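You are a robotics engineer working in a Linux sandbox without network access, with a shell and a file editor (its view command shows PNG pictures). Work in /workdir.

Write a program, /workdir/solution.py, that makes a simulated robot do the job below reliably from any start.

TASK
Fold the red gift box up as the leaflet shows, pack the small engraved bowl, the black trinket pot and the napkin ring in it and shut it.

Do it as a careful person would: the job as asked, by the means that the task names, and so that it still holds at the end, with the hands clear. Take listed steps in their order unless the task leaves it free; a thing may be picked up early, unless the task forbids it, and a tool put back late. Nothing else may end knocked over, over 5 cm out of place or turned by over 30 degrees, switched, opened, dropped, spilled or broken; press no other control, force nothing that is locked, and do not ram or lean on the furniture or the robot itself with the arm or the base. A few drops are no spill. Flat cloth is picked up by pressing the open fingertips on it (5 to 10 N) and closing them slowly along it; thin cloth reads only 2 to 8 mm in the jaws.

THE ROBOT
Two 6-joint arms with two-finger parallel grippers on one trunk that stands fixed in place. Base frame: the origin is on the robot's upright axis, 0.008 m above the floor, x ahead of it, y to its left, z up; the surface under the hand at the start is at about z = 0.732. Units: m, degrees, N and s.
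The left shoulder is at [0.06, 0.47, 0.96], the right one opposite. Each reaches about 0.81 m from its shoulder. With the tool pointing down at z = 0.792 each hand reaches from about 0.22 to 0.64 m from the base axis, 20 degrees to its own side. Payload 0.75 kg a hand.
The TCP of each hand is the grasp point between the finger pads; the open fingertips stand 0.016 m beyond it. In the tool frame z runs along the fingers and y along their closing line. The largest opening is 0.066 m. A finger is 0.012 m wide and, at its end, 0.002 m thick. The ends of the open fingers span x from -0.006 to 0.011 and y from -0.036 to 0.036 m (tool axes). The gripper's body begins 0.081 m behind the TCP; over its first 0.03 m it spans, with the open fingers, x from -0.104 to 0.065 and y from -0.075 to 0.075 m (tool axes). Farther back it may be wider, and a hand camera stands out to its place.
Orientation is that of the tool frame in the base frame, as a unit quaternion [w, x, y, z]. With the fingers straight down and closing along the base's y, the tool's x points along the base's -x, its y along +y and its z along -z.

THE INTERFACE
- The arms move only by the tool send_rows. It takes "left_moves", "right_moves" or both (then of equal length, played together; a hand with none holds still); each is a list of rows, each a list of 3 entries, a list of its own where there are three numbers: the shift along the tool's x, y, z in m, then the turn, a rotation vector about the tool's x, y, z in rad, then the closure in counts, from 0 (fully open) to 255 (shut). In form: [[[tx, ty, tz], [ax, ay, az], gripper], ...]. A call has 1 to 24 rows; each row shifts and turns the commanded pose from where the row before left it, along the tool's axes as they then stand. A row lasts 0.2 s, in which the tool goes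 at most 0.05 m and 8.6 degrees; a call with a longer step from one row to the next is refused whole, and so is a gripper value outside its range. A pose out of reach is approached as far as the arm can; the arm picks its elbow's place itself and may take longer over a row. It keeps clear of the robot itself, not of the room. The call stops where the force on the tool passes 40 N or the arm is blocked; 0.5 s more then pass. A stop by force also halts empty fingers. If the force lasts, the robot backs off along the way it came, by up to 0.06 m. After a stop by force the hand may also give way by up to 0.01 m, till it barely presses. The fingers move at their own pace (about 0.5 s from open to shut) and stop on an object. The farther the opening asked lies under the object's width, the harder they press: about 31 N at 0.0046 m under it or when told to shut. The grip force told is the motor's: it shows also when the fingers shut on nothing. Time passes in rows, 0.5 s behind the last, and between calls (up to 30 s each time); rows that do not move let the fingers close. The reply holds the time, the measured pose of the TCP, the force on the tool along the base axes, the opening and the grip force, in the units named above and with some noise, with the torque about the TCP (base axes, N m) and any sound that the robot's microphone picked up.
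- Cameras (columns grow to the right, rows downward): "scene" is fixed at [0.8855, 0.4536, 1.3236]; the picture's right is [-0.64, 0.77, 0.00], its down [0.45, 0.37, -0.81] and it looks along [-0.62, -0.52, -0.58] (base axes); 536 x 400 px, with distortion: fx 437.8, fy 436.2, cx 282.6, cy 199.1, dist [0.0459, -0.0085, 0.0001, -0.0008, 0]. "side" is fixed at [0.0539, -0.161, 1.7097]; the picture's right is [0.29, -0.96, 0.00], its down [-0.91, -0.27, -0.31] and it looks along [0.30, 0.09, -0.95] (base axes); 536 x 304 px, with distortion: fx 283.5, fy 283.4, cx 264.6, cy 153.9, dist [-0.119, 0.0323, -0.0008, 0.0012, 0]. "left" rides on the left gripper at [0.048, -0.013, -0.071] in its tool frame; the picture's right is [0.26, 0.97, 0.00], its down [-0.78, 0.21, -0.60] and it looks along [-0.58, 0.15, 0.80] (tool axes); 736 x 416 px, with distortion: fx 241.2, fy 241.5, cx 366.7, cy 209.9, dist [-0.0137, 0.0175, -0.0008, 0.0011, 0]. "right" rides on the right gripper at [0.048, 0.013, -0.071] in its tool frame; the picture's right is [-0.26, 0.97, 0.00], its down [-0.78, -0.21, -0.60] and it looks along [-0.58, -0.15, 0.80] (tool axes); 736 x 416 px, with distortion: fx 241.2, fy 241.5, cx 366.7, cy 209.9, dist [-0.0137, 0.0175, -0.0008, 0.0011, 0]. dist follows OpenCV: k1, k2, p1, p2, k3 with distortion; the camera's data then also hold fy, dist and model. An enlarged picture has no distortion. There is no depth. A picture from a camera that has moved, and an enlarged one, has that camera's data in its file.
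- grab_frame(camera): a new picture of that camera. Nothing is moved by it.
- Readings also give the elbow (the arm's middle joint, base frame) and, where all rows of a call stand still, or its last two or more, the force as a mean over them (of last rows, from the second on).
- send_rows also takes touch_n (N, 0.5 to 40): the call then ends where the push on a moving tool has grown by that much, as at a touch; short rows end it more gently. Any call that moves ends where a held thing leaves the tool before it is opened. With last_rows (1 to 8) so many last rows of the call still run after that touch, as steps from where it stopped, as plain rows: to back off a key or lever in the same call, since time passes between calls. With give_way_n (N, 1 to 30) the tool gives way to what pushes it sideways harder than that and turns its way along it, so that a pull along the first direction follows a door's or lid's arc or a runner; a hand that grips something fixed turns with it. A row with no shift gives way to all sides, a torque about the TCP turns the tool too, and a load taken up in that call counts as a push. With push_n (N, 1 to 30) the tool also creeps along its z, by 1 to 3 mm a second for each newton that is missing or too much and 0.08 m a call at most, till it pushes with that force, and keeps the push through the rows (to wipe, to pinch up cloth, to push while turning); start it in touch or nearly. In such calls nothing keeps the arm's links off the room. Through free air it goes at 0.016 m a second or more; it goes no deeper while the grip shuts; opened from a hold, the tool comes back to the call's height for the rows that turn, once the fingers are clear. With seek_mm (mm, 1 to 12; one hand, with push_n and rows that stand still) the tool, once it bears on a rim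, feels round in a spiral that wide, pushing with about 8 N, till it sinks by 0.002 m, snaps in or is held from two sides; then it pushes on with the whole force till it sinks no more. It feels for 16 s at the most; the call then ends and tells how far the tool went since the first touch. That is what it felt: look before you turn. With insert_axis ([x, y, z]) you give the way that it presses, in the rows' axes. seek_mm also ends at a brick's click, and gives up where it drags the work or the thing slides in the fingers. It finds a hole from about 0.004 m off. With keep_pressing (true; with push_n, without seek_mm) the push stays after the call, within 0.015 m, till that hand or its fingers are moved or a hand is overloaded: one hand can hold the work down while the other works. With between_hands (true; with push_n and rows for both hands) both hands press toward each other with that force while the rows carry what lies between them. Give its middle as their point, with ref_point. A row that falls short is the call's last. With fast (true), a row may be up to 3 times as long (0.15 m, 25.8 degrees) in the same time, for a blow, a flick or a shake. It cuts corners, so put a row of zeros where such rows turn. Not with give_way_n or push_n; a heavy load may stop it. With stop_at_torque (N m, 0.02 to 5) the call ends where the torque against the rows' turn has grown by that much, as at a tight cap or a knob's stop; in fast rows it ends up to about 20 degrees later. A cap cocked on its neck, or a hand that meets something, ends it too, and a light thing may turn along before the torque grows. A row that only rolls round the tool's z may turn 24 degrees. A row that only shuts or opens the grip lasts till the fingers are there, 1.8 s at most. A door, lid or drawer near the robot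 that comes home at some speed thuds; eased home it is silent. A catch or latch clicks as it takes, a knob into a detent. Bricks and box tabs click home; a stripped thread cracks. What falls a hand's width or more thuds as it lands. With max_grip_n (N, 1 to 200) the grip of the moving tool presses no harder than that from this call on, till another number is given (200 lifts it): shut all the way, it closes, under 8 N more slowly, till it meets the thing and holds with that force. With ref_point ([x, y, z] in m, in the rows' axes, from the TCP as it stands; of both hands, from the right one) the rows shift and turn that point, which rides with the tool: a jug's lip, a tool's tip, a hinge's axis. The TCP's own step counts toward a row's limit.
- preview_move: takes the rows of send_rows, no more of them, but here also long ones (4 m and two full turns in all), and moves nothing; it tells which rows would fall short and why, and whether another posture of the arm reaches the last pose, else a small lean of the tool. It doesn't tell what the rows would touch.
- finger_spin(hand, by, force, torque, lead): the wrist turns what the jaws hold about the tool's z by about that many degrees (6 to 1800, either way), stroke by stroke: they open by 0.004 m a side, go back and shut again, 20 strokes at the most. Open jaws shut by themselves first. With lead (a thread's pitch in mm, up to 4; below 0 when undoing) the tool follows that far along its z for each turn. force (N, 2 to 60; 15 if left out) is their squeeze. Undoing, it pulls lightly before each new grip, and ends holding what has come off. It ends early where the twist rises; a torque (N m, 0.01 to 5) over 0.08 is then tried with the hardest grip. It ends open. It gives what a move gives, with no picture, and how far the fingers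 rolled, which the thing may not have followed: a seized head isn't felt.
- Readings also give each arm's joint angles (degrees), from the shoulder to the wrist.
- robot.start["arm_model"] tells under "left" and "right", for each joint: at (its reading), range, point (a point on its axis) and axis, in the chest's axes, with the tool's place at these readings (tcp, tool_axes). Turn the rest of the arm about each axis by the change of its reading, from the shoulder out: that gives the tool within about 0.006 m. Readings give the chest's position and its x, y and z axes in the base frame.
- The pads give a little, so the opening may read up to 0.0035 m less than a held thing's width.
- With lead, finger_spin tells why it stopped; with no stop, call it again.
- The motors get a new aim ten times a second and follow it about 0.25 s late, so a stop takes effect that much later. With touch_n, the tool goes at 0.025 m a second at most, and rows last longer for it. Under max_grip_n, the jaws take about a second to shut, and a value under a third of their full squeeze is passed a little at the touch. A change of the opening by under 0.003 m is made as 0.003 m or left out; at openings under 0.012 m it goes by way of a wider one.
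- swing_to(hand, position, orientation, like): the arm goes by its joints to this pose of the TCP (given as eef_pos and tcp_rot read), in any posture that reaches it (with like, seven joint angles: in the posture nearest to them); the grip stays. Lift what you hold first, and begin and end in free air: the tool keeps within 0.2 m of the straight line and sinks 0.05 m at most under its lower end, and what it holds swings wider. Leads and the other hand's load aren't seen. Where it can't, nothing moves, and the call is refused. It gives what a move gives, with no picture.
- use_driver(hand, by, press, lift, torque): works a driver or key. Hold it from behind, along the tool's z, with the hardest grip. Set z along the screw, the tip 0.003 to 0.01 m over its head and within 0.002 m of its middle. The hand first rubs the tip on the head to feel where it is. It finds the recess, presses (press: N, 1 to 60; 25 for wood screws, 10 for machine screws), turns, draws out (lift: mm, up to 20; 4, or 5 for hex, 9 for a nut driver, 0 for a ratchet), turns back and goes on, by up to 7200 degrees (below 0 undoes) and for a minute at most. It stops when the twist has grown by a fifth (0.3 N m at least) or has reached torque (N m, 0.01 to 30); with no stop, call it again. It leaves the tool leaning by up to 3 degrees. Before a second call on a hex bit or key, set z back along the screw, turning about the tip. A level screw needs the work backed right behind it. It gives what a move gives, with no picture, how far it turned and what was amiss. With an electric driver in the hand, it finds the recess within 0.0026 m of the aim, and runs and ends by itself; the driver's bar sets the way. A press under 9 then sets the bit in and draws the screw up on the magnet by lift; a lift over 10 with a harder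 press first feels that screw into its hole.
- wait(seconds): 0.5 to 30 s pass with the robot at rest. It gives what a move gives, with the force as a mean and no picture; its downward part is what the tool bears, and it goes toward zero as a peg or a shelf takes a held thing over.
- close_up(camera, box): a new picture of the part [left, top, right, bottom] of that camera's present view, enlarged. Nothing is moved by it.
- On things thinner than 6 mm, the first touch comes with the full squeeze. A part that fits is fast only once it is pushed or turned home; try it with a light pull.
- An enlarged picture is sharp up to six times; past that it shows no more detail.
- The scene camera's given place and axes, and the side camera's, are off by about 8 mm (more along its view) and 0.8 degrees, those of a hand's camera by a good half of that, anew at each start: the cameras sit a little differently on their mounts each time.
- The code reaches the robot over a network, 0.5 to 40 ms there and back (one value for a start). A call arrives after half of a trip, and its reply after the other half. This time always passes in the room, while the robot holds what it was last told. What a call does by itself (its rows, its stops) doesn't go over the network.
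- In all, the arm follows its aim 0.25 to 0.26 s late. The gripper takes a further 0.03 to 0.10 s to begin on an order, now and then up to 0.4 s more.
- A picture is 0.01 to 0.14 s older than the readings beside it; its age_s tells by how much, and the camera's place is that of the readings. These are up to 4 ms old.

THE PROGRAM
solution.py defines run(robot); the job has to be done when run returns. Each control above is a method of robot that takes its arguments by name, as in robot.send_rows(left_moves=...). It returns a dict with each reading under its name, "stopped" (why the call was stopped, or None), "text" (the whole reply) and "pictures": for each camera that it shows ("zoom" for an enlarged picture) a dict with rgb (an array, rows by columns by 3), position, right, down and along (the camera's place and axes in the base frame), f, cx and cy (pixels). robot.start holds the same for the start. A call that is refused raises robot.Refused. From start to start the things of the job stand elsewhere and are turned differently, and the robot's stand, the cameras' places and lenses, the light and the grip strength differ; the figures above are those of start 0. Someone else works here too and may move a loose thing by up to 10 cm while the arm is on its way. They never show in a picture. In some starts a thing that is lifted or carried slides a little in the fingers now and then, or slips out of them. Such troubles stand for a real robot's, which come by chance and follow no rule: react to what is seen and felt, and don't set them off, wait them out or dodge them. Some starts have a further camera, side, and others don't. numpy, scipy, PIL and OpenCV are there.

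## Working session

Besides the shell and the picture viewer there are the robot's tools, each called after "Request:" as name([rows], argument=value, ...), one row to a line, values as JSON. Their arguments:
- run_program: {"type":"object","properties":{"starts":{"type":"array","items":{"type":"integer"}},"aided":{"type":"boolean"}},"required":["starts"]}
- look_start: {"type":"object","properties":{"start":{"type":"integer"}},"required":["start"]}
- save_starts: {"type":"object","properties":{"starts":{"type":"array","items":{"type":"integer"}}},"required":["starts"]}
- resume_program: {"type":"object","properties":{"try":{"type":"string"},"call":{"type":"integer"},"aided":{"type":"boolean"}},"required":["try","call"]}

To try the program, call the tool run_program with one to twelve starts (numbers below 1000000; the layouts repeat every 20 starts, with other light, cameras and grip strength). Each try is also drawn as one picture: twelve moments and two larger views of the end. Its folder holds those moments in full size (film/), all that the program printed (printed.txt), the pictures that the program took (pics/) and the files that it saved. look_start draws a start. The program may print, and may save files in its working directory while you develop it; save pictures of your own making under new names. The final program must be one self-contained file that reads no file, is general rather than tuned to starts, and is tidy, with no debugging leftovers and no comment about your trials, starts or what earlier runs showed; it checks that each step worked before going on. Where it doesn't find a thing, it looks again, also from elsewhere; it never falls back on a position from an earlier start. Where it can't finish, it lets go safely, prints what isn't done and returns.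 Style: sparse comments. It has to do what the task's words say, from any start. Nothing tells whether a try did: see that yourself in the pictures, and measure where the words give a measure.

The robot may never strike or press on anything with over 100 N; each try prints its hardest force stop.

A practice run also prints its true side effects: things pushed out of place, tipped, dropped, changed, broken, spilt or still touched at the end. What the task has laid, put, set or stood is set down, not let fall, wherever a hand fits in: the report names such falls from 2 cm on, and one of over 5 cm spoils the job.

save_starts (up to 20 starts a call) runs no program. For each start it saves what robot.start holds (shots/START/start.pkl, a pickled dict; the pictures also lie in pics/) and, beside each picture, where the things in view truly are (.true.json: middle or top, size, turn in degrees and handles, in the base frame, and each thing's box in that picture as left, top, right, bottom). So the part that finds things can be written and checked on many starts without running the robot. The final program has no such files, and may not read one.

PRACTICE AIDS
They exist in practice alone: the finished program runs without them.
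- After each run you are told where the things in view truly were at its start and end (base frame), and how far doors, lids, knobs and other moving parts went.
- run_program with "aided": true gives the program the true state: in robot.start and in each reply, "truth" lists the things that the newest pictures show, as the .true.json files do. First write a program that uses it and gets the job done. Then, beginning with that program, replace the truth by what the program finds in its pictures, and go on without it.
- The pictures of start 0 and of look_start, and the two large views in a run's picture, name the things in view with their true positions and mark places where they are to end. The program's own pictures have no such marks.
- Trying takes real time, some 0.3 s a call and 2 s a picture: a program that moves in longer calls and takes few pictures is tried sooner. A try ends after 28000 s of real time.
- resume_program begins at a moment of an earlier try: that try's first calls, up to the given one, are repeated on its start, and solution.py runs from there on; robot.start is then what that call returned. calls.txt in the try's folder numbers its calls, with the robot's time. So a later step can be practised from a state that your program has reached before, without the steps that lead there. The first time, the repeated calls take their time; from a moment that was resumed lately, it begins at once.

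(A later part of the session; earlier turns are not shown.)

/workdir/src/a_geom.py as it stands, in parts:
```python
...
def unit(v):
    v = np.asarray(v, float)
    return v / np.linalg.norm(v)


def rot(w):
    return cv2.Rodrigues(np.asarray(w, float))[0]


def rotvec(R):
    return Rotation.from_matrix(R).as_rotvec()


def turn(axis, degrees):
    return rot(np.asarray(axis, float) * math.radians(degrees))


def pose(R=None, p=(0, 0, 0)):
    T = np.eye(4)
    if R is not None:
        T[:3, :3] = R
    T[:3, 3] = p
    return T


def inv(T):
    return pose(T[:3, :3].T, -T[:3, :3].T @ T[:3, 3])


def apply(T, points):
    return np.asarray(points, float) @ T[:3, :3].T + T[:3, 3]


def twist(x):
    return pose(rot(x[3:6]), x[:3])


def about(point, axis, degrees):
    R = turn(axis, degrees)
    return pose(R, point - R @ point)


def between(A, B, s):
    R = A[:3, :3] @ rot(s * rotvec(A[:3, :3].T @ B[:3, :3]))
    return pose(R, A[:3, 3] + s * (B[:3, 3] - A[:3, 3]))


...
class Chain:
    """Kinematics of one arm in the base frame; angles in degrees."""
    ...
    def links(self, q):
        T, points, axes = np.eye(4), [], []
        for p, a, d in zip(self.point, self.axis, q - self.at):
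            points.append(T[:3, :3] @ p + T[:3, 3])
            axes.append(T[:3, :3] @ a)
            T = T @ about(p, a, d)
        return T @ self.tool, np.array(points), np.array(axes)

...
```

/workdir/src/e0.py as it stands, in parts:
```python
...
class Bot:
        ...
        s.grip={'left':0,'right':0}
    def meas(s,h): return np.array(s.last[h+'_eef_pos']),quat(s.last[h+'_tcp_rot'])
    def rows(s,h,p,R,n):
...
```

View /tmp/a.png

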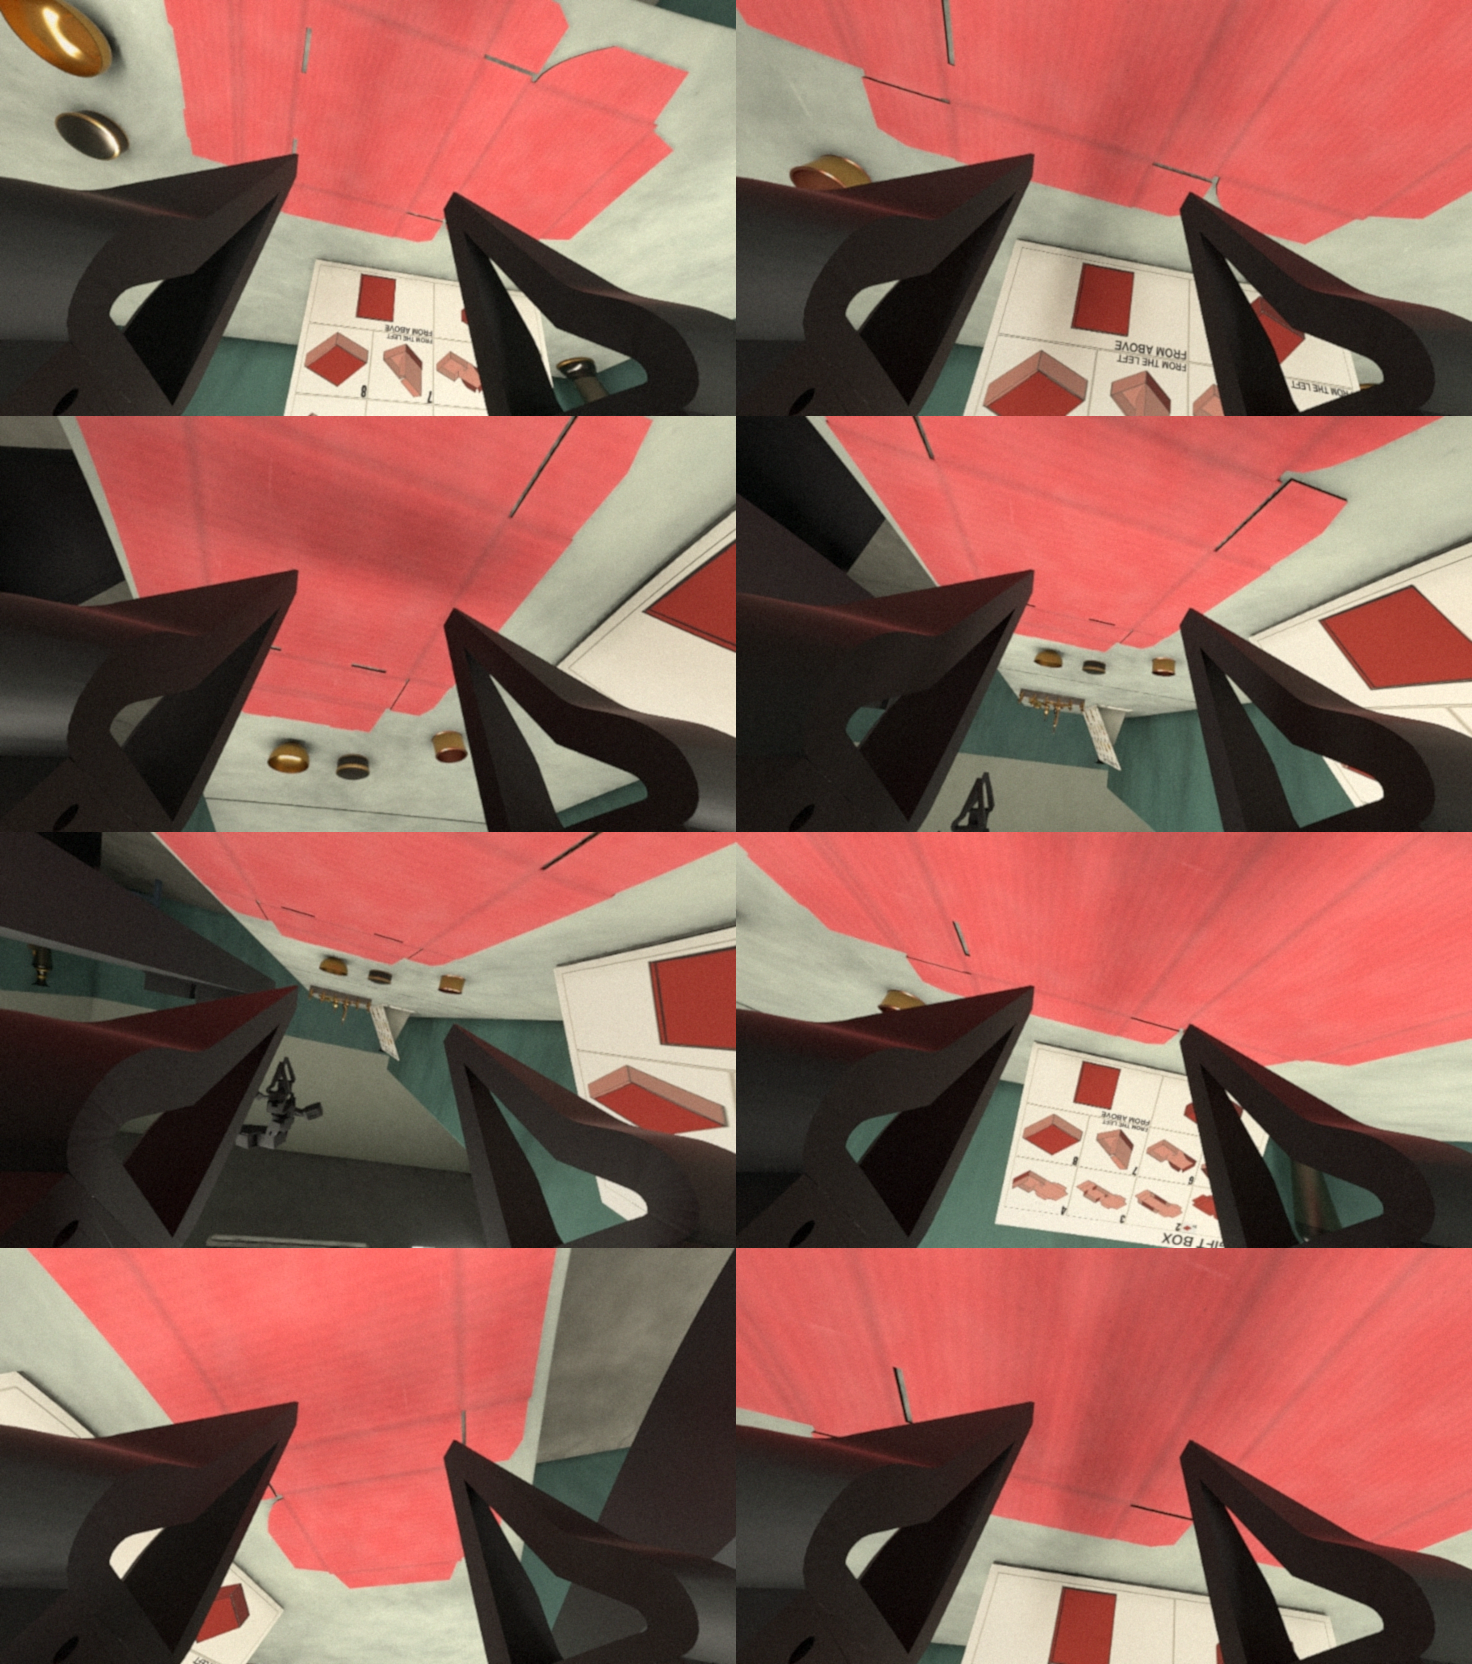

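```bash
cd /workdir && cat > src/b_model.py <<'EOF'
from a_geom import *  # BUILD-DROP


# The blank in its own frame: x toward the far side wall, y toward the lid, z up, origin mid-floor.
CARD = 0.0032
HALF_X, HALF_Y, WALL = 0.0965, 0.0865, 0.0532


def mirrored(half):
    return half + [(-x, y) for x, y in reversed(half)]


def blank_panels():
    """name: (parent, hinge point, hinge axis, outline); outlines in mm."""
    panels = {
        "floor": (None, (0, 0), X, mirrored([(96.5, -86.5), (96.5, 86.5)])),
        "front": ("floor", (0, -86.5), -X, mirrored([(96.5, -86.5), (98, -93), (98, -139.7)])),
        "top": ("front", (0, -139.7), -X, mirrored([(93.4, -139.7), (93.2, -146.3)])),
        "inner": ("top", (0, -146.3), -X, mirrored(
            [(93.2, -146.3), (90.3, -195.8), (70.7, -195.8), (68.2, -198.7), (37.9, -198.7), (35, -195.8)])),
        "back": ("floor", (0, 86.5), X, mirrored([(97, 86.5), (97, 139.7)])),
        "lid": ("back", (0, 139.7), X, mirrored(
            [(93.7, 139.7), (93.7, 145.3), (92, 145.3), (92, 296), (93.7, 296), (93.7, 303.2)])),
        "tuck": ("lid", (0, 303.2), X, mirrored([(88, 303.2), (76.3, 347.6)])),
    }
    for tag, s in (("far", 1), ("near", -1)):
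        def flip(points, t=1):
            return [(s * x, t * y) for x, y in points]
        ear = [(100, 83.2), (100, 142.2), (137.3, 142.2), (147.6, 122.4), (147.6, 83.2)]
        wing = [(92, 145.3), (101.6, 146.7), (110.2, 152.2), (120, 162.8), (129, 176.4), (138, 194.5),
                (138, 277.7), (93.7, 296), (92, 296)]
        side = [(96.5, -83.2), (149.7, -83.2), (149.7, 83.2), (96.5, 83.2)]
        panels[tag + "_side"] = ("floor", (s * 96.5, 0), -s * Y, flip(side))
        panels[tag + "_front_ear"] = (tag + "_side", (0, -83.2), -X, flip(ear, -1))
        panels[tag + "_back_ear"] = (tag + "_side", (0, 83.2), X, flip(ear))
        panels[tag + "_wing"] = ("lid", (s * 92, 0), -s * Y, flip(wing))
    return {k: (parent, np.array([*hinge, 0.0]) / 1000, axis, np.array(outline, float) / 1000)
            for k, (parent, hinge, axis, outline) in panels.items()}


PANELS = blank_panels()
NAMES = list(PANELS)
FOLDS = NAMES[1:]
SLOTS = [np.array([(s * 35, -82.5), (s * 71.6, -82.5), (s * 71.6, -77.5), (s * 35, -77.5)]) / 1000 for s in (1, -1)]


def inside(polygon, points):
    x, y = points[:, :1], points[:, 1:2]
    (x0, y0), (x1, y1) = polygon.T, np.roll(polygon, -1, 0).T
    crosses = ((y0 > y) != (y1 > y)) & (x < x0 + (y - y0) * (x1 - x0) / (y1 - y0 + 1e-12))
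    return crosses.sum(1) % 2 == 1


def cut_samples(step=0.004):
    """Points along the cut edges of the flat blank: panel number, point, outward normal."""
    owner, points, normals = [], [], []
    rings = [(i, PANELS[k][3], 1) for i, k in enumerate(NAMES)] + [(0, s, -1) for s in SLOTS]
    for i, ring, sense in rings:
        for a, b in zip(ring, np.roll(ring, -1, 0)):
            count = int(np.linalg.norm(b - a) / step)
            if count < 2:
                continue
            p = a + (b - a) * ((np.arange(count) + 0.5) / count)[:, None]
            n = unit([b[1] - a[1], a[0] - b[0]])
            if inside(ring, p[:1] + 1e-4 * n)[0] == (sense > 0):
                n = -n
            joined = np.zeros(count, bool)
            for j, k in enumerate(NAMES):
                if j != i:
                    joined |= inside(PANELS[k][3], p + 5e-4 * n)
            for q in p[~joined]:
                owner.append(i)
                points.append([*q, 0.0])
                normals.append([*n, 0.0])
    return np.array(owner), np.array(points), np.array(normals)


CUT_OWNER, CUT_POINT, CUT_NORMAL = cut_samples()


def panel_poses(frame, angles):
    poses = {"floor": frame}
    for k in FOLDS:
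        parent, hinge, axis, _ = PANELS[k]
        poses[k] = poses[parent] @ about(hinge, axis, angles.get(k, 0.0))
    return poses
EOF
cat > src/c_vision.py <<'EOF'
from b_model import *  # BUILD-DROP


class View:
    """One picture with its lens and the camera pose that was read with it."""

    def __init__(self, picture):
        self.rgb = picture["rgb"]
        self.height, self.width = self.rgb.shape[:2]
        self.f = np.array([picture["f"], picture.get("fy", picture["f"])])
        self.centre = np.array([picture["cx"], picture["cy"]])
        self.dist = np.array(picture.get("dist", np.zeros(5)), float)
        U, _, V = np.linalg.svd(np.array([picture["right"], picture["down"], picture["along"]]).T)
        self.read = pose(U @ V, picture["position"])
        self.smooth = cv2.GaussianBlur(self.rgb.astype(np.float32), (0, 0), 0.8)
        r, g, b = np.moveaxis(self.smooth, 2, 0)
        self.redness = r - np.maximum(g, b)

    def pixels(self, points):
        """Pixels of points given in the camera's frame."""
        p = points[:, :2] / np.maximum(points[:, 2:], 1e-3)
        x, y = p.T
        r2 = np.minimum(x * x + y * y, 4.0)
        k1, k2, p1, p2, k3 = self.dist
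        radial = 1 + r2 * (k1 + r2 * (k2 + r2 * k3))
        bent = np.c_[x * radial + 2 * p1 * x * y + p2 * (r2 + 2 * x * x),
                     y * radial + p1 * (r2 + 2 * y * y) + 2 * p2 * x * y]
        return bent * self.f + self.centre

    def rays(self, pixels):
        K = np.array([[self.f[0], 0, self.centre[0]], [0, self.f[1], self.centre[1]], [0, 0, 1]])
        p = cv2.undistortPoints(np.asarray(pixels, np.float64).reshape(-1, 1, 2), K, self.dist)[:, 0]
        return np.c_[p, np.ones(len(p))]

    def within(self, pixels, margin=2):
        x, y = pixels[..., 0], pixels[..., 1]
        return (x > margin) & (y > margin) & (x < self.width - 1 - margin) & (y < self.height - 1 - margin)


def sample(image, pixels):
    pixels = pixels.astype(np.float32)
    return cv2.remap(image, pixels[..., 0], pixels[..., 1], cv2.INTER_LINEAR, borderMode=cv2.BORDER_REPLICATE)
EOF
cat > /tmp/flatfit.py <<'EOF'
import sys,pickle; sys.path.insert(0,'/workdir/src')
from c_vision import *
np.set_printoptions(precision=2,suppress=True,linewidth=200)
def fitflat(v,cam,frame,draw=False):
    P=apply(frame,CUT_POINT+[0,0,CARD/2]); N=CUT_NORMAL@frame[:3,:3].T
    dark=cv2.morphologyEx((v.smooth.max(2)<75).astype(np.uint8),cv2.MORPH_OPEN,np.ones((9,9),np.uint8))
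    dark=cv2.dilate(dark,np.ones((5,5),np.uint8)).astype(np.float32)
    slit=np.zeros(len(P),bool)
    for k in NAMES: slit|=inside(PANELS[k][3],(CUT_POINT+0.007*CUT_NORMAL)[:,:2])
    for rng in (40,40,30,20,12,8,5,3,3,2,2):
        Pc=apply(inv(cam),P); px=v.pixels(Pc)
        tg=v.pixels(apply(inv(cam),P+1e-4*np.cross(Z,N)))-px; n=np.c_[tg[:,1],-tg[:,0]]; n/=np.linalg.norm(n,axis=1)[:,None]+1e-12
        n*=np.sign(((v.pixels(apply(inv(cam),P+1e-4*N))-px)*n).sum(1))[:,None]
        ok=v.within(px)&(Pc[:,2]>0.03)&(~slit if rng>6 else True)
        s=np.arange(-rng-1,rng+1.01,0.5); line=px[:,None]+n[:,None]*s[None,:,None]
        prof=sample(v.redness,line); g=prof[:,:-4]-prof[:,4:]
        g[(sample(dark,line)[:,2:-2]>0.1)|~v.within(line)[:,2:-2]]=0
        k=np.argmax(g*(1-0.3*(s[2:-2]/rng)**2),1); ii=np.arange(len(k)); ok&=(g[ii,k]>25)&(k>0)&(k<g.shape[1]-1)
        k=np.clip(k,1,g.shape[1]-2); a,b,c=g[ii,k-1],g[ii,k],g[ii,k+1]
        d=s[2:-2][k]+0.5*np.clip(0.5*(a-c)/(a-2*b+c-1e-6),-1,1)
        tgt=(px+n*d[:,None])[ok]; nn=n[ok]; Q=P[ok]
        for it in range(4):
            f=lambda x:((v.pixels(apply(inv(cam@twist(x)),Q))-tgt)*nn).sum(1)
            r=f(np.zeros(6)); J=np.array([(f(e*1e-5)-r)/1e-5 for e in np.eye(6)]).T
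            sc=max(0.4,1.5*np.median(abs(r))); w=1/(1+(r/sc)**2)**2/sc**2
            H=J.T@(J*w[:,None]); pri=np.diag([1/.02**2]*3+[1/.06**2]*3)*(20 if rng>10 else 1)
            cam=cam@twist(-np.linalg.solve(H+pri,J.T@(w*r)))
    if draw:
        im=v.rgb[...,::-1].copy()
        for p in px[v.within(px)]: cv2.circle(im,tuple(np.round(p).astype(int)),1,(255,0,0),-1)
        for p in tgt: cv2.circle(im,tuple(np.round(p).astype(int)),1,(0,255,0),-1)
        return cam,H,ok.sum(),np.median(abs(r)),im
    return cam,H,ok.sum(),np.median(abs(r))
def rd(r,h):
    q=r[h+'_tcp_rot']; return pose(Rotation.from_quat([*q[1:],q[0]]).as_matrix(),r[h+'_eef_pos'])
def trueframe(truth):
    T={x['name'].replace('red gift box','').strip():x for x in truth}
    loc={'':(0,0),'front wall':(0,-.1133),'back wall':(0,.1132),'inner wall':(0,-.1725),'lid':(0,.2213),'left side':(-.1232,0),'right side':(.1232,0),'left back ear':(-.123,.1125),'right back ear':(.123,.1125),'left front ear':(-.123,-.1125),'right front ear':(.123,-.1125),'wall top':(0,-.1432)}
    A=np.array([loc[k] for k in loc if k in T]); B=np.array([T[k]['centre'][:2] for k in loc if k in T])
    a=A-A.mean(0); b=B-B.mean(0); yaw=math.atan2((a[:,0]*b[:,1]-a[:,1]*b[:,0]).sum(),(a*b).sum()); R=rot([0,0,yaw])
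    return pose(R,[*(B.mean(0)-R[:2,:2]@A.mean(0)),(T['']['centre'][2]+sum(T['']['foot_top_z']))/3])
if __name__=='__main__':
    st,L=pickle.load(open(sys.argv[1],'rb')); F=trueframe(st['truth']); ims=[]
    for e in L:
        if e[0]!='pic': continue
        v=View(e[2]); h=e[1]; cam,H,n,med,im=fitflat(v,v.read,F,True); ims.append(im)
        T=rd(e[3],h); mount=inv(T)@v.read; Tt=cam@inv(mount); D=inv(T)@Tt
        print(h[0],n,round(med,2),'sd',np.sqrt(np.diag(np.linalg.inv(H+1e-3*np.eye(6))))[:3].max().round(4)*1000,'tcp err base',(Tt[:3,3]-T[:3,3])*1000,'tool',D[:3,3]*1000,'rot base',np.degrees(rotvec(Tt[:3,:3]@T[:3,:3].T)),'tool',np.degrees(rotvec(D[:3,:3])))
    print(mount)
    ims=ims[:24]; ims+=[ims[0]*0]*(-len(ims)%4)
    cv2.imwrite('/tmp/a.png',cv2.resize(np.vstack([np.hstack(ims[i:i+4]) for i in range(0,len(ims),4)]),None,fx=.5,fy=.5,interpolation=cv2.INTER_AREA))
EOF
mkdir -p tools; cp /tmp/flatfit.py tools/; python3 tools/flatfit.py runs/004_start6/log.pkl
```

```text
l 273 0.18 sd 0.4 tcp err base [ -5.46 -11.86   1.24] tool [  5.44 -11.85  -1.42] rot base [-0.89 -1.28  1.44] tool [ 0.91 -1.25 -1.45]
l 242 0.13 sd 0.6 tcp err base [ -5.33 -11.03   0.51] tool [  5.31 -11.04  -0.49] rot base [-0.7  -1.45  1.33] tool [ 0.7  -1.45 -1.32]
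l 251 0.12 sd 0.5 tcp err base [ -4.13 -11.49   2.09] tool [  4.17 -11.48  -2.06] rot base [-0.31 -1.77  1.35] tool [ 0.35 -1.76 -1.35]
l 243 0.14 sd 0.6 tcp err base [ -5.48 -10.83   0.84] tool [  5.44 -10.86  -0.76] rot base [-0.69 -1.5   1.35] tool [ 0.69 -1.51 -1.34]
l 231 0.12 sd 0.9 tcp err base [ -2.7  -15.25   9.37] tool [  2.77 -15.19  -9.44] rot base [-1.82 -2.29  1.24] tool [ 1.83 -2.28 -1.23]
l 260 0.14 sd 0.5 tcp err base [ -5.05 -10.85   0.57] tool [  5.06 -10.84  -0.61] rot base [-0.55 -1.47  1.33] tool [ 0.58 -1.45 -1.34]
l 199 0.18 sd 0.5 tcp err base [ -5.01 -10.49   2.19] tool [  4.99 -10.51  -2.11] rot base [-0.8  -1.5   1.39] tool [ 0.79 -1.52 -1.38]
l 182 0.16 sd 0.3 tcp err base [-6.74 -1.49  2.96] tool [-1.43 -6.82 -2.82] rot base [-1.19 -1.78  1.52] tool [-1.75 -1.24 -1.52]
l 217 0.19 sd 0.2 tcp err base [-5.39  3.24  0.01] tool [ 2.82 -5.42 -1.49] rot base [ 0.4  -1.3   2.12] tool [-2.18  0.37 -1.21]
l 194 0.11 sd 0.7 tcp err base [-7.43  6.99 -6.18] tool [ 8.73 -7.55 -3.04] rot base [1.3  0.29 1.87] tool [-1.46  1.33 -1.17]
l 213 0.25 sd 0.4 tcp err base [-7.54 -5.53  1.56] tool [ 1.4  -9.25 -1.5 ] rot base [-1.41 -1.74  1.2 ] tool [-0.25 -2.24 -1.18]
l 154 0.1 sd 0.4 tcp err base [-10.32 -13.29  -0.4 ] tool [  9.15 -13.29  -4.78] rot base [-2.   -0.23  0.68] tool [ 1.41 -0.22 -1.57]
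l 210 0.13 sd 0.4 tcp err base [ -0.31 -13.23   2.98] tool [11.55 -6.52 -2.86] rot base [-1.16 -1.05  1.28] tool [ 1.49  0.45 -1.29]
l 120 0.16 sd 0.6 tcp err base [ -6.65 -11.75   0.6 ] tool [  6.69 -11.72  -0.53] rot base [-0.75 -2.09  1.86] tool [ 0.77 -2.09 -1.85]
r 238 0.29 sd 1.0 tcp err base [-1.24 -3.69  0.93] tool [ 1.24 -3.68 -0.93] rot base [-0.95  1.73  1.11] tool [ 0.94  1.73 -1.12]
r 239 0.3 sd 0.9 tcp err base [-2.41 -4.04  0.29] tool [ 2.42 -4.04 -0.29] rot base [-0.95  1.45  1.15] tool [ 0.94  1.45 -1.15]
r 153 0.14 sd 0.5 tcp err base [-0.81 -3.08  2.35] tool [ 0.84 -3.13 -2.27] rot base [-0.56  1.73  0.59] tool [ 0.56  1.72 -0.62]
r 433 0.32 sd 0.1 tcp err base [ -3.11 -11.13   2.76] tool [11.25  3.01 -2.37] rot base [-0.56  2.19  0.18] tool [-2.18  0.59 -0.24]
r 391 0.33 sd 0.2 tcp err base [-2.15 -8.34  1.  ] tool [ 6.84  2.27 -4.82] rot base [0.16 1.85 0.36] tool [-1.8  -0.18  0.56]
r 292 0.13 sd 0.4 tcp err base [  6.44 -10.64   5.98] tool [  0.25  -6.47 -12.19] rot base [ 2.8   0.23 -0.27] tool [ 0.18 -2.8   0.34]
r 310 0.24 sd 0.5 tcp err base [-2.09 -5.4   4.6 ] tool [ 5.26 -2.34 -4.63] rot base [-0.62  2.4   0.23] tool [-1.27  2.14 -0.23]
r 200 0.12 sd 0.2 tcp err base [ 6.58 -7.32 -4.06] tool [-3.63 -7.29  6.87] rot base [-2.27  0.68 -1.42] tool [2.67 0.7  0.09]
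[[-0.26 -0.78 -0.57  0.05]
 [ 0.97 -0.21 -0.15  0.01]
 [ 0.   -0.6   0.8  -0.07]
 [ 0.    0.    0.    1.  ]]
```

```bash
cd /workdir && cat > build.py <<'EOF'
import sys,re
out=[]
for f in sys.argv[1:]:
    t=open(f'/workdir/src/{f}.py').read()
    t=''.join(l for l in t.splitlines(True) if 'BUILD-DROP' not in l).strip('\n')
    out.append(t)
open('/workdir/solution.py','w').write('\n\n\n'.join(out)+'\n')
compile(open('/workdir/solution.py').read(),'s','exec')
EOF
cat > src/e1.py <<'EOF'
from c_vision import *  # BUILD-DROP
import pickle
np.set_printoptions(precision=4, suppress=True, linewidth=200)
DOWN=np.diag([-1.,1,-1])
def rd(r,h):
    q=r[h+'_tcp_rot']; return pose(Rotation.from_quat([*q[1:],q[0]]).as_matrix(),r[h+'_eef_pos'])
LOG=[]
class Bot:
    def __init__(s,robot):
        s.r=robot; s.last=robot.start
        s.C={h:Chain(robot.start['arm_model'][h],np.array(robot.start['chest position'])) for h in HANDS}
        s.cmd={h:rd(s.last,h) for h in HANDS}
        s.grip={'left':0,'right':0}
    def q(s,h): return np.array(s.last[h+'_joint angles'])[s.C[h].real]
    def path(s,h,T,speed=0.03):
        d,a=gap(s.cmd[h],T); n=max(1,math.ceil(d/speed),math.ceil(a/8))
        return [between(s.cmd[h],T,(i+1)/n) for i in range(n)]
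    def feasible(s,h,T):
        q=s.q(h)
        for P in s.path(h,T):
            q1,ok=s.C[h].ik(P,q)
            if not ok or q1[2]<25 or abs(q1-q).max()>15 or (q1<s.C[h].range[:,0]+8).any() or (q1>s.C[h].range[:,1]-8).any() or q1[4]<15: return False
            q=q1
        return True
    def go(s,h,T,speed=0.03,**kw):
        rows=[];c=s.cmd[h]
        for P in s.path(h,T,speed):
            D=inv(c)@P; rows.append([D[:3,3].tolist(),rotvec(D[:3,:3]).tolist(),s.grip[h]]); c=P
        for i in range(0,len(rows),24):
            s.last=s.r.send_rows(**{h+'_moves':rows[i:i+24]},**kw)
            extra=[l for l in s.last['text'].split('\n') if not any(l.startswith(k) for k in ('left_','right_','chest','clock','left joints','right joints'))]
            if extra or s.last['stopped']: print(s.last['stopped'],extra)
        s.cmd[h]=T
        LOG.append(('go',h,T,{k:v for k,v in s.last.items()}))
    def wait(s,h,t=0.5):
        s.last=s.r.wait(seconds=t); LOG.append(('wait',h,s.cmd[h],{k:v for k,v in s.last.items()}))
    def pic(s,cam,box=None):
        r=s.r.grab_frame(camera=cam) if box is None else s.r.close_up(camera=cam,box=box)
        p=list(r['pictures'].values())[0]
        LOG.append(('pic',cam,p,{k:v for k,v in s.last.items() if k!='pictures'},r.get('truth')))
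        return p
def run(robot):
    b=Bot(robot); rng=np.random.default_rng(1)
    c=np.array(robot.start['truth'][0]['centre'])
    b.go('right',pose(DOWN,[0.3,-0.35,1.0]))
    for h,sg in(('left',1),('right',-1)):
        n=0
        for it in range(3000):
            yaw=rng.uniform(-150,60)*sg
            tilt=rot([*rng.normal(0,0.35,2),0])
            R=tilt@turn(Z,yaw)@DOWN
            if R[2,2]>-0.55: continue
            p=c+[rng.uniform(-.08,.08),sg*rng.uniform(-.1,.15)-(0.05 if sg<0 else 0),rng.uniform(.09,.2)]
            T=pose(R,p)
            look=R@[-0.2,0,0.98]; hit=p-look*(p[2]-c[2])/look[2]
            if look[2]>-0.6 or abs(hit[0]-c[0])>0.1 or not -0.12<hit[1]-c[1]<0.25: continue
            if (p-0.2*R[:,2])[0]>0.47 or (p-0.2*R[:,2])[0]<0.22: continue
            if not b.feasible(h,T): continue
            b.go(h,T); b.wait(h); b.pic(h); n+=1
            if n>=40: break
        b.go(h,pose(turn(Z,-45*sg)@DOWN,[0.33,0.35*sg,1.0]))
    pickle.dump((robot.start,LOG),open('log.pkl','wb'))
EOF
python3 build.py a_geom b_model c_vision e1
```

```text
(no output)
```

Request:
run_program(starts=[12], aided=true)

```text
start 12: the program ran to its end; ended at 329 s after 243 calls; force stops 0; side effects: none; picture: runs/006_start12/film.png
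truly, at the start (base frame, m): red gift box middle [0.377, -0.009, 0.747], turned 2.0 degrees; small engraved bowl middle [0.304, -0.256, 0.758], turned -94.0 degrees; red gift box inside top [0.377, -0.007, 0.749], turned 2.0 degrees; black trinket pot middle [0.556, -0.155, 0.758], turned 83.0 degrees; napkin ring middle [0.416, -0.265, 0.757], turned -2.0 degrees; red gift box inner wall middle [0.383, -0.181, 0.747], turned to -0.0 degrees (shut 90.0, open 0.0); red gift box back wall middle [0.373, 0.105, 0.747], turned to -0.0 degrees (shut 90.0, open 0.0); red gift box left side middle [0.254, -0.013, 0.747], turned to 0.0 degrees (shut 90.0, open 0.0); red gift box wall top middle [0.382, -0.152, 0.747], turned to -0.0 degrees (shut 90.0, open 0.0); red gift box left back ear middle [0.25, 0.1, 0.747], turned to 0.0 degrees (shut 90.0, open 0.0); red gift box front wall middle [0.381, -0.122, 0.747], turned to -0.0 degrees (shut 90.0, open 0.0); red gift box right side middle [0.5, -0.004, 0.747], turned to 0.0 degrees (shut 90.0, open 0.0); red gift box right back ear middle [0.496, 0.108, 0.747], turned to 0.0 degrees (shut 90.0, open 0.0); red gift box left front ear middle [0.258, -0.125, 0.747], turned to -0.0 degrees (shut 90.0, open 0.0); red gift box right front ear middle [0.504, -0.117, 0.747], turned to -0.0 degrees (shut 90.0, open 0.0); red gift box lid middle [0.369, 0.213, 0.747], turned to 0.0 degrees (shut 90.0, open 0.0)
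truly, at the end (base frame, m): red gift box middle [0.377, -0.009, 0.747], turned 2.0 degrees; small engraved bowl middle [0.304, -0.256, 0.758], turned -94.0 degrees; red gift box inside top [0.377, -0.007, 0.749], turned 2.0 degrees; black trinket pot middle [0.556, -0.155, 0.758], turned 83.0 degrees; napkin ring middle [0.416, -0.265, 0.757], turned -2.0 degrees; red gift box lid flap middle [0.366, 0.316, 0.747], turned to 0.0 degrees (shut 90.0, open 0.0); red gift box lid middle [0.369, 0.213, 0.747], turned to 0.0 degrees (shut 90.0, open 0.0); red gift box left lid wing middle [0.257, 0.212, 0.747], turned to 0.0 degrees (shut 90.0, open 0.0); red gift box inner wall middle [0.383, -0.181, 0.747], turned to -0.0 degrees (shut 90.0, open 0.0); red gift box wall top middle [0.382, -0.152, 0.747], turned to -0.0 degrees (shut 90.0, open 0.0); red gift box right lid wing middle [0.482, 0.22, 0.747], turned to 0.0 degrees (shut 90.0, open 0.0); leaflet middle [0.618, 0.286, 0.878], turned -70.0 degrees; red gift box front wall middle [0.381, -0.122, 0.747], turned to -0.0 degrees (shut 90.0, open 0.0); red gift box left front ear middle [0.258, -0.125, 0.747], turned to -0.0 degrees (shut 90.0, open 0.0); red gift box back wall middle [0.373, 0.105, 0.747], turned to -0.0 degrees (shut 90.0, open 0.0); red gift box left back ear middle [0.25, 0.1, 0.747], turned to 0.0 degrees (shut 90.0, open 0.0)
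truly, parts that move: red gift box inner wall turns from 90 (shut) to 0 (open) degrees: -0 at the start, -0 to -0 on the way, -0 at the end; red gift box back wall turns from 90 (shut) to 0 (open) degrees: -0 at the start, -0 to -0 on the way, -0 at the end; red gift box left side turns from 90 (shut) to 0 (open) degrees: 0 at the start, 0 to 0 on the way, 0 at the end; red gift box wall top turns from 90 (shut) to 0 (open) degrees: -0 at the start, -0 to -0 on the way, -0 at the end; red gift box left back ear turns from 90 (shut) to 0 (open) degrees: 0 at the start, 0 to 0 on the way, 0 at the end; red gift box front wall turns from 90 (shut) to 0 (open) degrees: -0 at the start, -0 to -0 on the way, -0 at the end; red gift box right side turns from 90 (shut) to 0 (open) degrees: 0 at the start, 0 to 0 on the way, 0 at the end; red gift box right back ear turns from 90 (shut) to 0 (open) degrees: 0 at the start, 0 to 0 on the way, 0 at the end
```

```bash
cd /workdir; cat runs/006_start12/printed.txt | head; cat > tools/cal1.py <<'EOF'
import sys; sys.path.insert(0,'/workdir/tools')
from flatfit import *
st,L=pickle.load(open(sys.argv[1]+'/log.pkl','rb')); F=trueframe(st['truth'])
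C={h:Chain(st['arm_model'][h],np.array(st['chest position'])) for h in HANDS}
out=[]; qprev={h:C[h].at for h in HANDS}
for i,e in enumerate(L):
    if e[0]=='go':
        h=e[1]; q=np.array(e[3][h+'_joint angles'])[C[h].real]; qg,_=C[h].ik(rd(e[3],h),q); qc,_=C[h].ik(e[2],q); dq=qc-qprev[h]; qprev[h]=qc
    if e[0]!='pic': continue
    v=View(e[2]); h=e[1]; cam,H,n,med=fitflat(v,v.read,F)
    T=rd(e[3],h); qm,_=C[h].ik(T,q)
    out.append(dict(h=h,T=T,read=v.read,cam=cam,H=H,n=n,med=med,qm=qm,qc=qc,qg=qg,dq=dq,F=np.r_[e[3][h+'_force'],e[3][h+'_wrist_torque']]))
pickle.dump((st['arm_model'],st['chest position'],out),open(sys.argv[1]+'/cal.pkl','wb'))
for h in HANDS:
    O=[o for o in out if o['h']==h]; E=np.array([o['qc']-o['qm'] for o in O]); D=np.array([o['dq'] for o in O]); G=np.array([o['qm']-o['qg'] for o in O])
    print(h,'med',np.array([o['med'] for o in O]).max(),min(o['n'] for o in O))
    for j in range(6):
        m=abs(D[:,j])>3; A=np.c_[np.sign(D[m,j]),np.ones(m.sum())]; x=np.linalg.lstsq(A,E[m,j],rcond=None)[0]
        print(j,x,'res',np.std(E[m,j]-A@x).round(2),'creep',np.abs(G[:,j]).mean().round(2), np.round(E[:14,j],1))
EOF
python3 tools/cal1.py runs/006_start12
```

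```text
left med 0.35511775513472993 104
0 [0.11 0.06] res 0.09 creep 0.03 [-0.2  0.2 -0.   0.1  0.2 -0.1  0.2  0.2  0.   0.2 -0.  -0.1  0.2 -0.2]
1 [ 0.8  -0.47] res 0.73 creep 0.09 [-1.3  0.9  0.9 -1.1  0.9  0.6 -1.7 -1.9  0.5  0.7 -0.1 -1.3 -2.  -1.4]
2 [-0.01  0.12] res 0.61 creep 0.18 [ 0.1 -0.5 -0.4  0.1  0.  -0.   0.5  0.9  0.2  0.   1.1 -0.   1.   0.4]
3 [ 0.08 -0.49] res 0.31 creep 0.12 [ 0.1 -0.5 -0.4  0.1 -0.5 -0.5 -0.1 -0.5 -0.3 -0.4 -0.3 -0.2 -0.5 -0.2]
4 [0.07 0.  ] res 0.38 creep 0.18 [-0.   0.4  0.1 -0.   0.4 -0.2 -0.3 -0.6 -0.3  0.  -0.6  0.  -0.7 -0.5]
5 [0.22 0.14] res 0.32 creep 0.17 [-0.1  0.6 -0.   0.1  0.4 -0.1  0.  -0.2  0.1 -0.1 -0.1  0.2 -0.  -0.3]
right med 0.35036470630941496 130
0 [ 0.08 -0.05] res 0.17 creep 0.04 [ 0.4  0.2 -0.5  0.1  0.1  0.2 -0.2  0.1 -0.2 -0.1 -0.1 -0.1  0.3  0. ]
1 [ 0.91 -0.55] res 0.66 creep 0.08 [ 0.6 -0.3 -1.3  0.6  0.4 -2.5 -1.1 -2.   0.2  0.4 -0.2  0.5 -1.8  0.5]
2 [0.14 0.11] res 0.56 creep 0.14 [-0.5  1.3  0.2 -0.5 -0.6  0.7  1.   0.4 -0.4 -0.2 -0.1 -0.4  0.1 -0.7]
3 [-0.05  0.58] res 0.29 creep 0.16 [ 0.1  0.6  0.6  1.4  0.4  0.8  0.6  1.   0.7  0.3  0.8  0.2  0.1 -0.4]
4 [0.06 0.03] res 0.34 creep 0.11 [-0.3 -0.5 -0.4  0.1  0.4 -0.3 -0.7 -0.4  0.4  0.2  0.1  0.3  0.   0.6]
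5 [ 0.17 -0.46] res 0.36 creep 0.15 [ 0.3 -0.1 -1.  -1.1 -0.5 -0.2 -0.1 -1.   0.1 -0.6 -0.7 -0.1  0.1  0.2]
```

```bash
cd /workdir && cat > tools/cal2.py <<'EOF'
import sys; sys.path.insert(0,'/workdir/tools')
from flatfit import *
from scipy.optimize import least_squares
am,chest,out=pickle.load(open(sys.argv[1]+'/cal.pkl','rb'))
def grav(C,q):
    T,p,a=C.links(q)
    com=[(1,0.7*p[2]+0.3*p[1],0.8),(2,p[2]+0.35*(p[4]-p[2]),0.32),(3,p[2]+0.85*(p[4]-p[2]),0.41),(4,p[4]+0.045*T[:3,2],0.12),(5,apply(T,[-0.012,0,-0.1]),0.6)]
    return np.array([sum(m*np.cross(c-p[j],-9.81*Z)@a[j] for k,c,m in com if k>=j) for j in range(6)])
for h in HANDS:
    C=Chain(am[h],np.array(chest)); O=[o for o in out if o['h']==h]
    for o in O:
        o['tau']=grav(C,o['qm']); o['mount']=inv(o['T'])@o['read']
        o['W']=np.linalg.cholesky(np.linalg.inv(4*np.linalg.inv(o['H'])+np.diag([3e-4]*3+[1e-3]*3)**2)).T
    print('tau range',np.min([o['tau'] for o in O],0),np.max([o['tau'] for o in O],0))
    def model(x,o,feat):
        dq=x[12:18].copy(); k=18
        for f in feat:
            dq=dq+x[k:k+6]*{'g':o['tau'],'sg':np.tanh(o['tau']/0.05),'dir':np.sign(o['dq']),'lag':o['qc']-o['qm'],'q':np.radians(o['qm']-C.at),'s':np.sin(np.radians(o['qm'])),'c':np.cos(np.radians(o['qm'])),'s2':np.sin(2*np.radians(o['qm'])),'c2':np.cos(2*np.radians(o['qm']))}[f]; k+=6
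        return twist(x[:6])@C.fk(o['qm']+dq)@o['mount']@twist(x[6:12])
    def err(x,o,feat):
        D=inv(o['cam'])@model(x,o,feat); return np.r_[D[:3,3],rotvec(D[:3,:3])]
    for feat in eval(sys.argv[2]):
        n=18+6*len(feat); pr=np.r_[[.001]*3,[.002]*3,[.005]*3,[.01]*3,[3]*(n-12)]
        s=least_squares(lambda x:np.concatenate([o['W']@err(x,o,feat) for o in O]+[x/pr]),np.zeros(n),x_scale=pr,loss='soft_l1',f_scale=2)
        x=s.x; E=np.array([(model(x,o,feat)@inv(o['mount']))[:3,3]-(o['cam']@inv(o['mount']))[:3,3] for o in O]); A=np.array([err(x,o,feat)[3:] for o in O])
        print(h,feat,'cost',round(s.cost),'rms mm',E.std(0)*1000,'deg',np.degrees(A.std(0)))
        print('    base',x[:3]*1000,np.degrees(x[3:6]),'mount',x[6:9]*1000,np.degrees(x[9:12]),'\n    dq',*x[12:].reshape(-1,6))
EOF
python3 tools/cal2.py runs/006_start12 "[[],['g'],['g','sg'],['g','sg','dir'],['g','sg','lag'],['g','sg','q'],['g','sg','s','c']]"
```

```text
tau range [ 0.    5.96  2.91 -0.3  -0.37 -0.04] [0.   9.15 3.63 0.31 0.42 0.03]
left [] cost 162 rms mm [1.34 0.98 1.13] deg [0.28 0.27 0.07]
    base [ 2.04  0.84 -0.11] [ 0.21  0.02 -0.18] mount [ 2.07 -2.48  5.29] [0.28 0.05 0.1 ] 
    dq [-0.29  0.34 -0.55 -0.11  2.11 -1.54]
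left ['g'] cost 159 rms mm [1.34 0.98 1.13] deg [0.29 0.27 0.07]
    base [ 1.88  0.84 -0.58] [ 0.22  0.04 -0.17] mount [ 2.06 -2.23  4.92] [0.29 0.06 0.08] 
    dq [-0.29  0.35 -0.77 -0.12  2.1  -1.56] [-0.   -0.    0.07 -0.12 -0.2   0.12]
left ['g', 'sg'] cost 159 rms mm [1.34 0.98 1.13] deg [0.28 0.27 0.07]
    base [ 1.87  0.83 -0.57] [ 0.22  0.04 -0.17] mount [ 2.06 -2.24  4.92] [0.29 0.06 0.08] 
    dq [-0.29  0.18 -0.39 -0.12  2.1  -1.56] [ 0.   -0.    0.07 -0.07 -0.19  0.35] [ 0.    0.18 -0.39 -0.01 -0.   -0.01]
left ['g', 'sg', 'dir'] cost 156 rms mm [1.35 0.96 1.13] deg [0.29 0.27 0.07]
    base [ 1.74  0.99 -0.47] [ 0.22  0.04 -0.16] mount [ 2.07 -2.12  4.71] [0.29 0.06 0.08] 
    dq [-0.27  0.21 -0.41 -0.13  2.08 -1.56] [-0.   -0.01  0.08 -0.14 -0.3   0.32] [ 0.    0.21 -0.41  0.   -0.01 -0.02] [-0.01 -0.01 -0.01  0.01 -0.02 -0.  ]
left ['g', 'sg', 'lag'] cost 157 rms mm [1.35 0.98 1.13] deg [0.28 0.27 0.06]
    base [ 1.9   0.81 -0.51] [ 0.22  0.03 -0.17] mount [ 2.05 -2.27  4.92] [0.29 0.06 0.08] 
    dq [-0.29  0.18 -0.35 -0.11  2.11 -1.58] [-0.   -0.    0.05 -0.09 -0.15  0.4 ] [-0.    0.18 -0.35 -0.   -0.01 -0.04] [-0.07 -0.   -0.02  0.02 -0.06  0.05]
left ['g', 'sg', 'q'] cost 151 rms mm [1.36 0.97 1.19] deg [0.28 0.27 0.07]
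    base [2.06 1.58 0.24] [ 0.23  0.   -0.17] mount [ 2.06 -2.3   5.12] [0.26 0.06 0.07] 
    dq [-0.3  -0.01 -0.59 -0.08  2.37 -1.58] [-0.    0.07  0.05  0.22  0.33 -0.02] [-0.   -0.01 -0.59 -0.    0.01 -0.02] [-0.09 -0.08  0.33  0.17  0.4   0.01]
left ['g', 'sg', 's', 'c'] cost 149 rms mm [1.36 0.97 1.19] deg [0.29 0.27 0.07]
    base [1.88 1.59 0.4 ] [ 0.23  0.01 -0.16] mount [ 2.06 -2.35  5.21] [0.26 0.05 0.07] 
    dq [ 0.7  -0.19 -0.51 -0.28  1.97 -1.56] [0.   0.03 0.16 0.2  0.12 0.17] [ 0.   -0.19 -0.51  0.    0.01 -0.01] [-0.84  0.48 -0.17  0.2   0.26  0.  ] [-0.53  0.48 -0.47  0.19 -0.3  -0.07]
tau range [ 0.    4.86  2.72 -0.34 -0.15 -0.05] [0.   8.97 3.61 0.27 0.29 0.04]
right [] cost 350 rms mm [1.45 1.72 0.73] deg [0.33 0.32 0.18]
    base [0.32 1.   0.68] [0.27 0.04 0.05] mount [-3.2  -0.46  2.95] [ 0.3  -0.2  -0.05] 
    dq [-1.08  0.06 -0.49  3.28  1.23  0.66]
right ['g'] cost 348 rms mm [1.45 1.7  0.73] deg [0.33 0.32 0.17]
    base [0.22 1.06 0.08] [0.26 0.06 0.04] mount [-3.2  -0.26  2.72] [ 0.31 -0.2  -0.06] 
    dq [-1.07 -0.03 -0.65  3.28  1.23  0.68] [-0.    0.    0.07 -0.09 -0.07  0.83]
right ['g', 'sg'] cost 348 rms mm [1.45 1.71 0.73] deg [0.33 0.32 0.18]
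    base [0.22 1.05 0.08] [0.26 0.06 0.04] mount [-3.2  -0.28  2.75] [ 0.31 -0.2  -0.06] 
    dq [-1.07 -0.02 -0.32  3.28  1.24  0.68] [-0.    0.    0.06 -0.13 -0.11 -1.37] [ 0.   -0.02 -0.32  0.01  0.01  0.14]
right ['g', 'sg', 'dir'] cost 343 rms mm [1.43 1.7  0.73] deg [0.33 0.31 0.18]
    base [0.21 0.96 0.14] [0.26 0.06 0.03] mount [-3.2  -0.35  2.89] [ 0.31 -0.2  -0.07] 
    dq [-1.07 -0.03 -0.34  3.28  1.25  0.68] [-0.    0.    0.07 -0.08 -0.1  -1.55] [ 0.   -0.03 -0.34  0.01 -0.    0.18] [ 0.01 -0.   -0.    0.01 -0.03 -0.03]
right ['g', 'sg', 'lag'] cost 339 rms mm [1.44 1.67 0.72] deg [0.32 0.31 0.18]
    base [0.11 0.49 0.25] [0.26 0.07 0.02] mount [-3.22 -0.21  2.63] [ 0.33 -0.18 -0.08] 
    dq [-1.02  0.07 -0.39  3.34  1.22  0.67] [ 0.   -0.01  0.08 -0.16 -0.04 -1.73] [ 0.    0.07 -0.39  0.01  0.    0.2 ] [-0.1   0.    0.03 -0.14  0.07 -0.14]
right ['g', 'sg', 'q'] cost 324 rms mm [1.53 1.5  0.75] deg [0.33 0.31 0.17]
    base [ 0.35  0.3  -0.4 ] [0.24 0.06 0.04] mount [-3.21  0.6   1.23] [ 0.33 -0.2  -0.07] 
    dq [-0.85  0.37 -0.35  3.29  0.94  0.69] [-0.   -0.09  0.07 -0.46 -0.84 -1.6 ] [ 0.    0.37 -0.35  0.03 -0.    0.06] [-0.37 -0.09 -0.46 -0.03 -0.48  0.01]
right ['g', 'sg', 's', 'c'] cost 313 rms mm [1.56 1.43 0.74] deg [0.32 0.31 0.17]
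    base [ 0.32  0.2  -0.44] [0.24 0.06 0.04] mount [-3.18  0.69  0.98] [ 0.32 -0.21 -0.09] 
    dq [ 0.66  0.6  -0.44  3.41  0.99  0.71] [-0.   -0.19  0.09 -0.33 -0.52 -1.47] [ 0.    0.6  -0.44  0.01 -0.02  0.03] [-1.57  0.47  0.13  0.03 -0.16  0.03] [-0.78  0.04  0.56 -0.11  0.44 -0.05]
```

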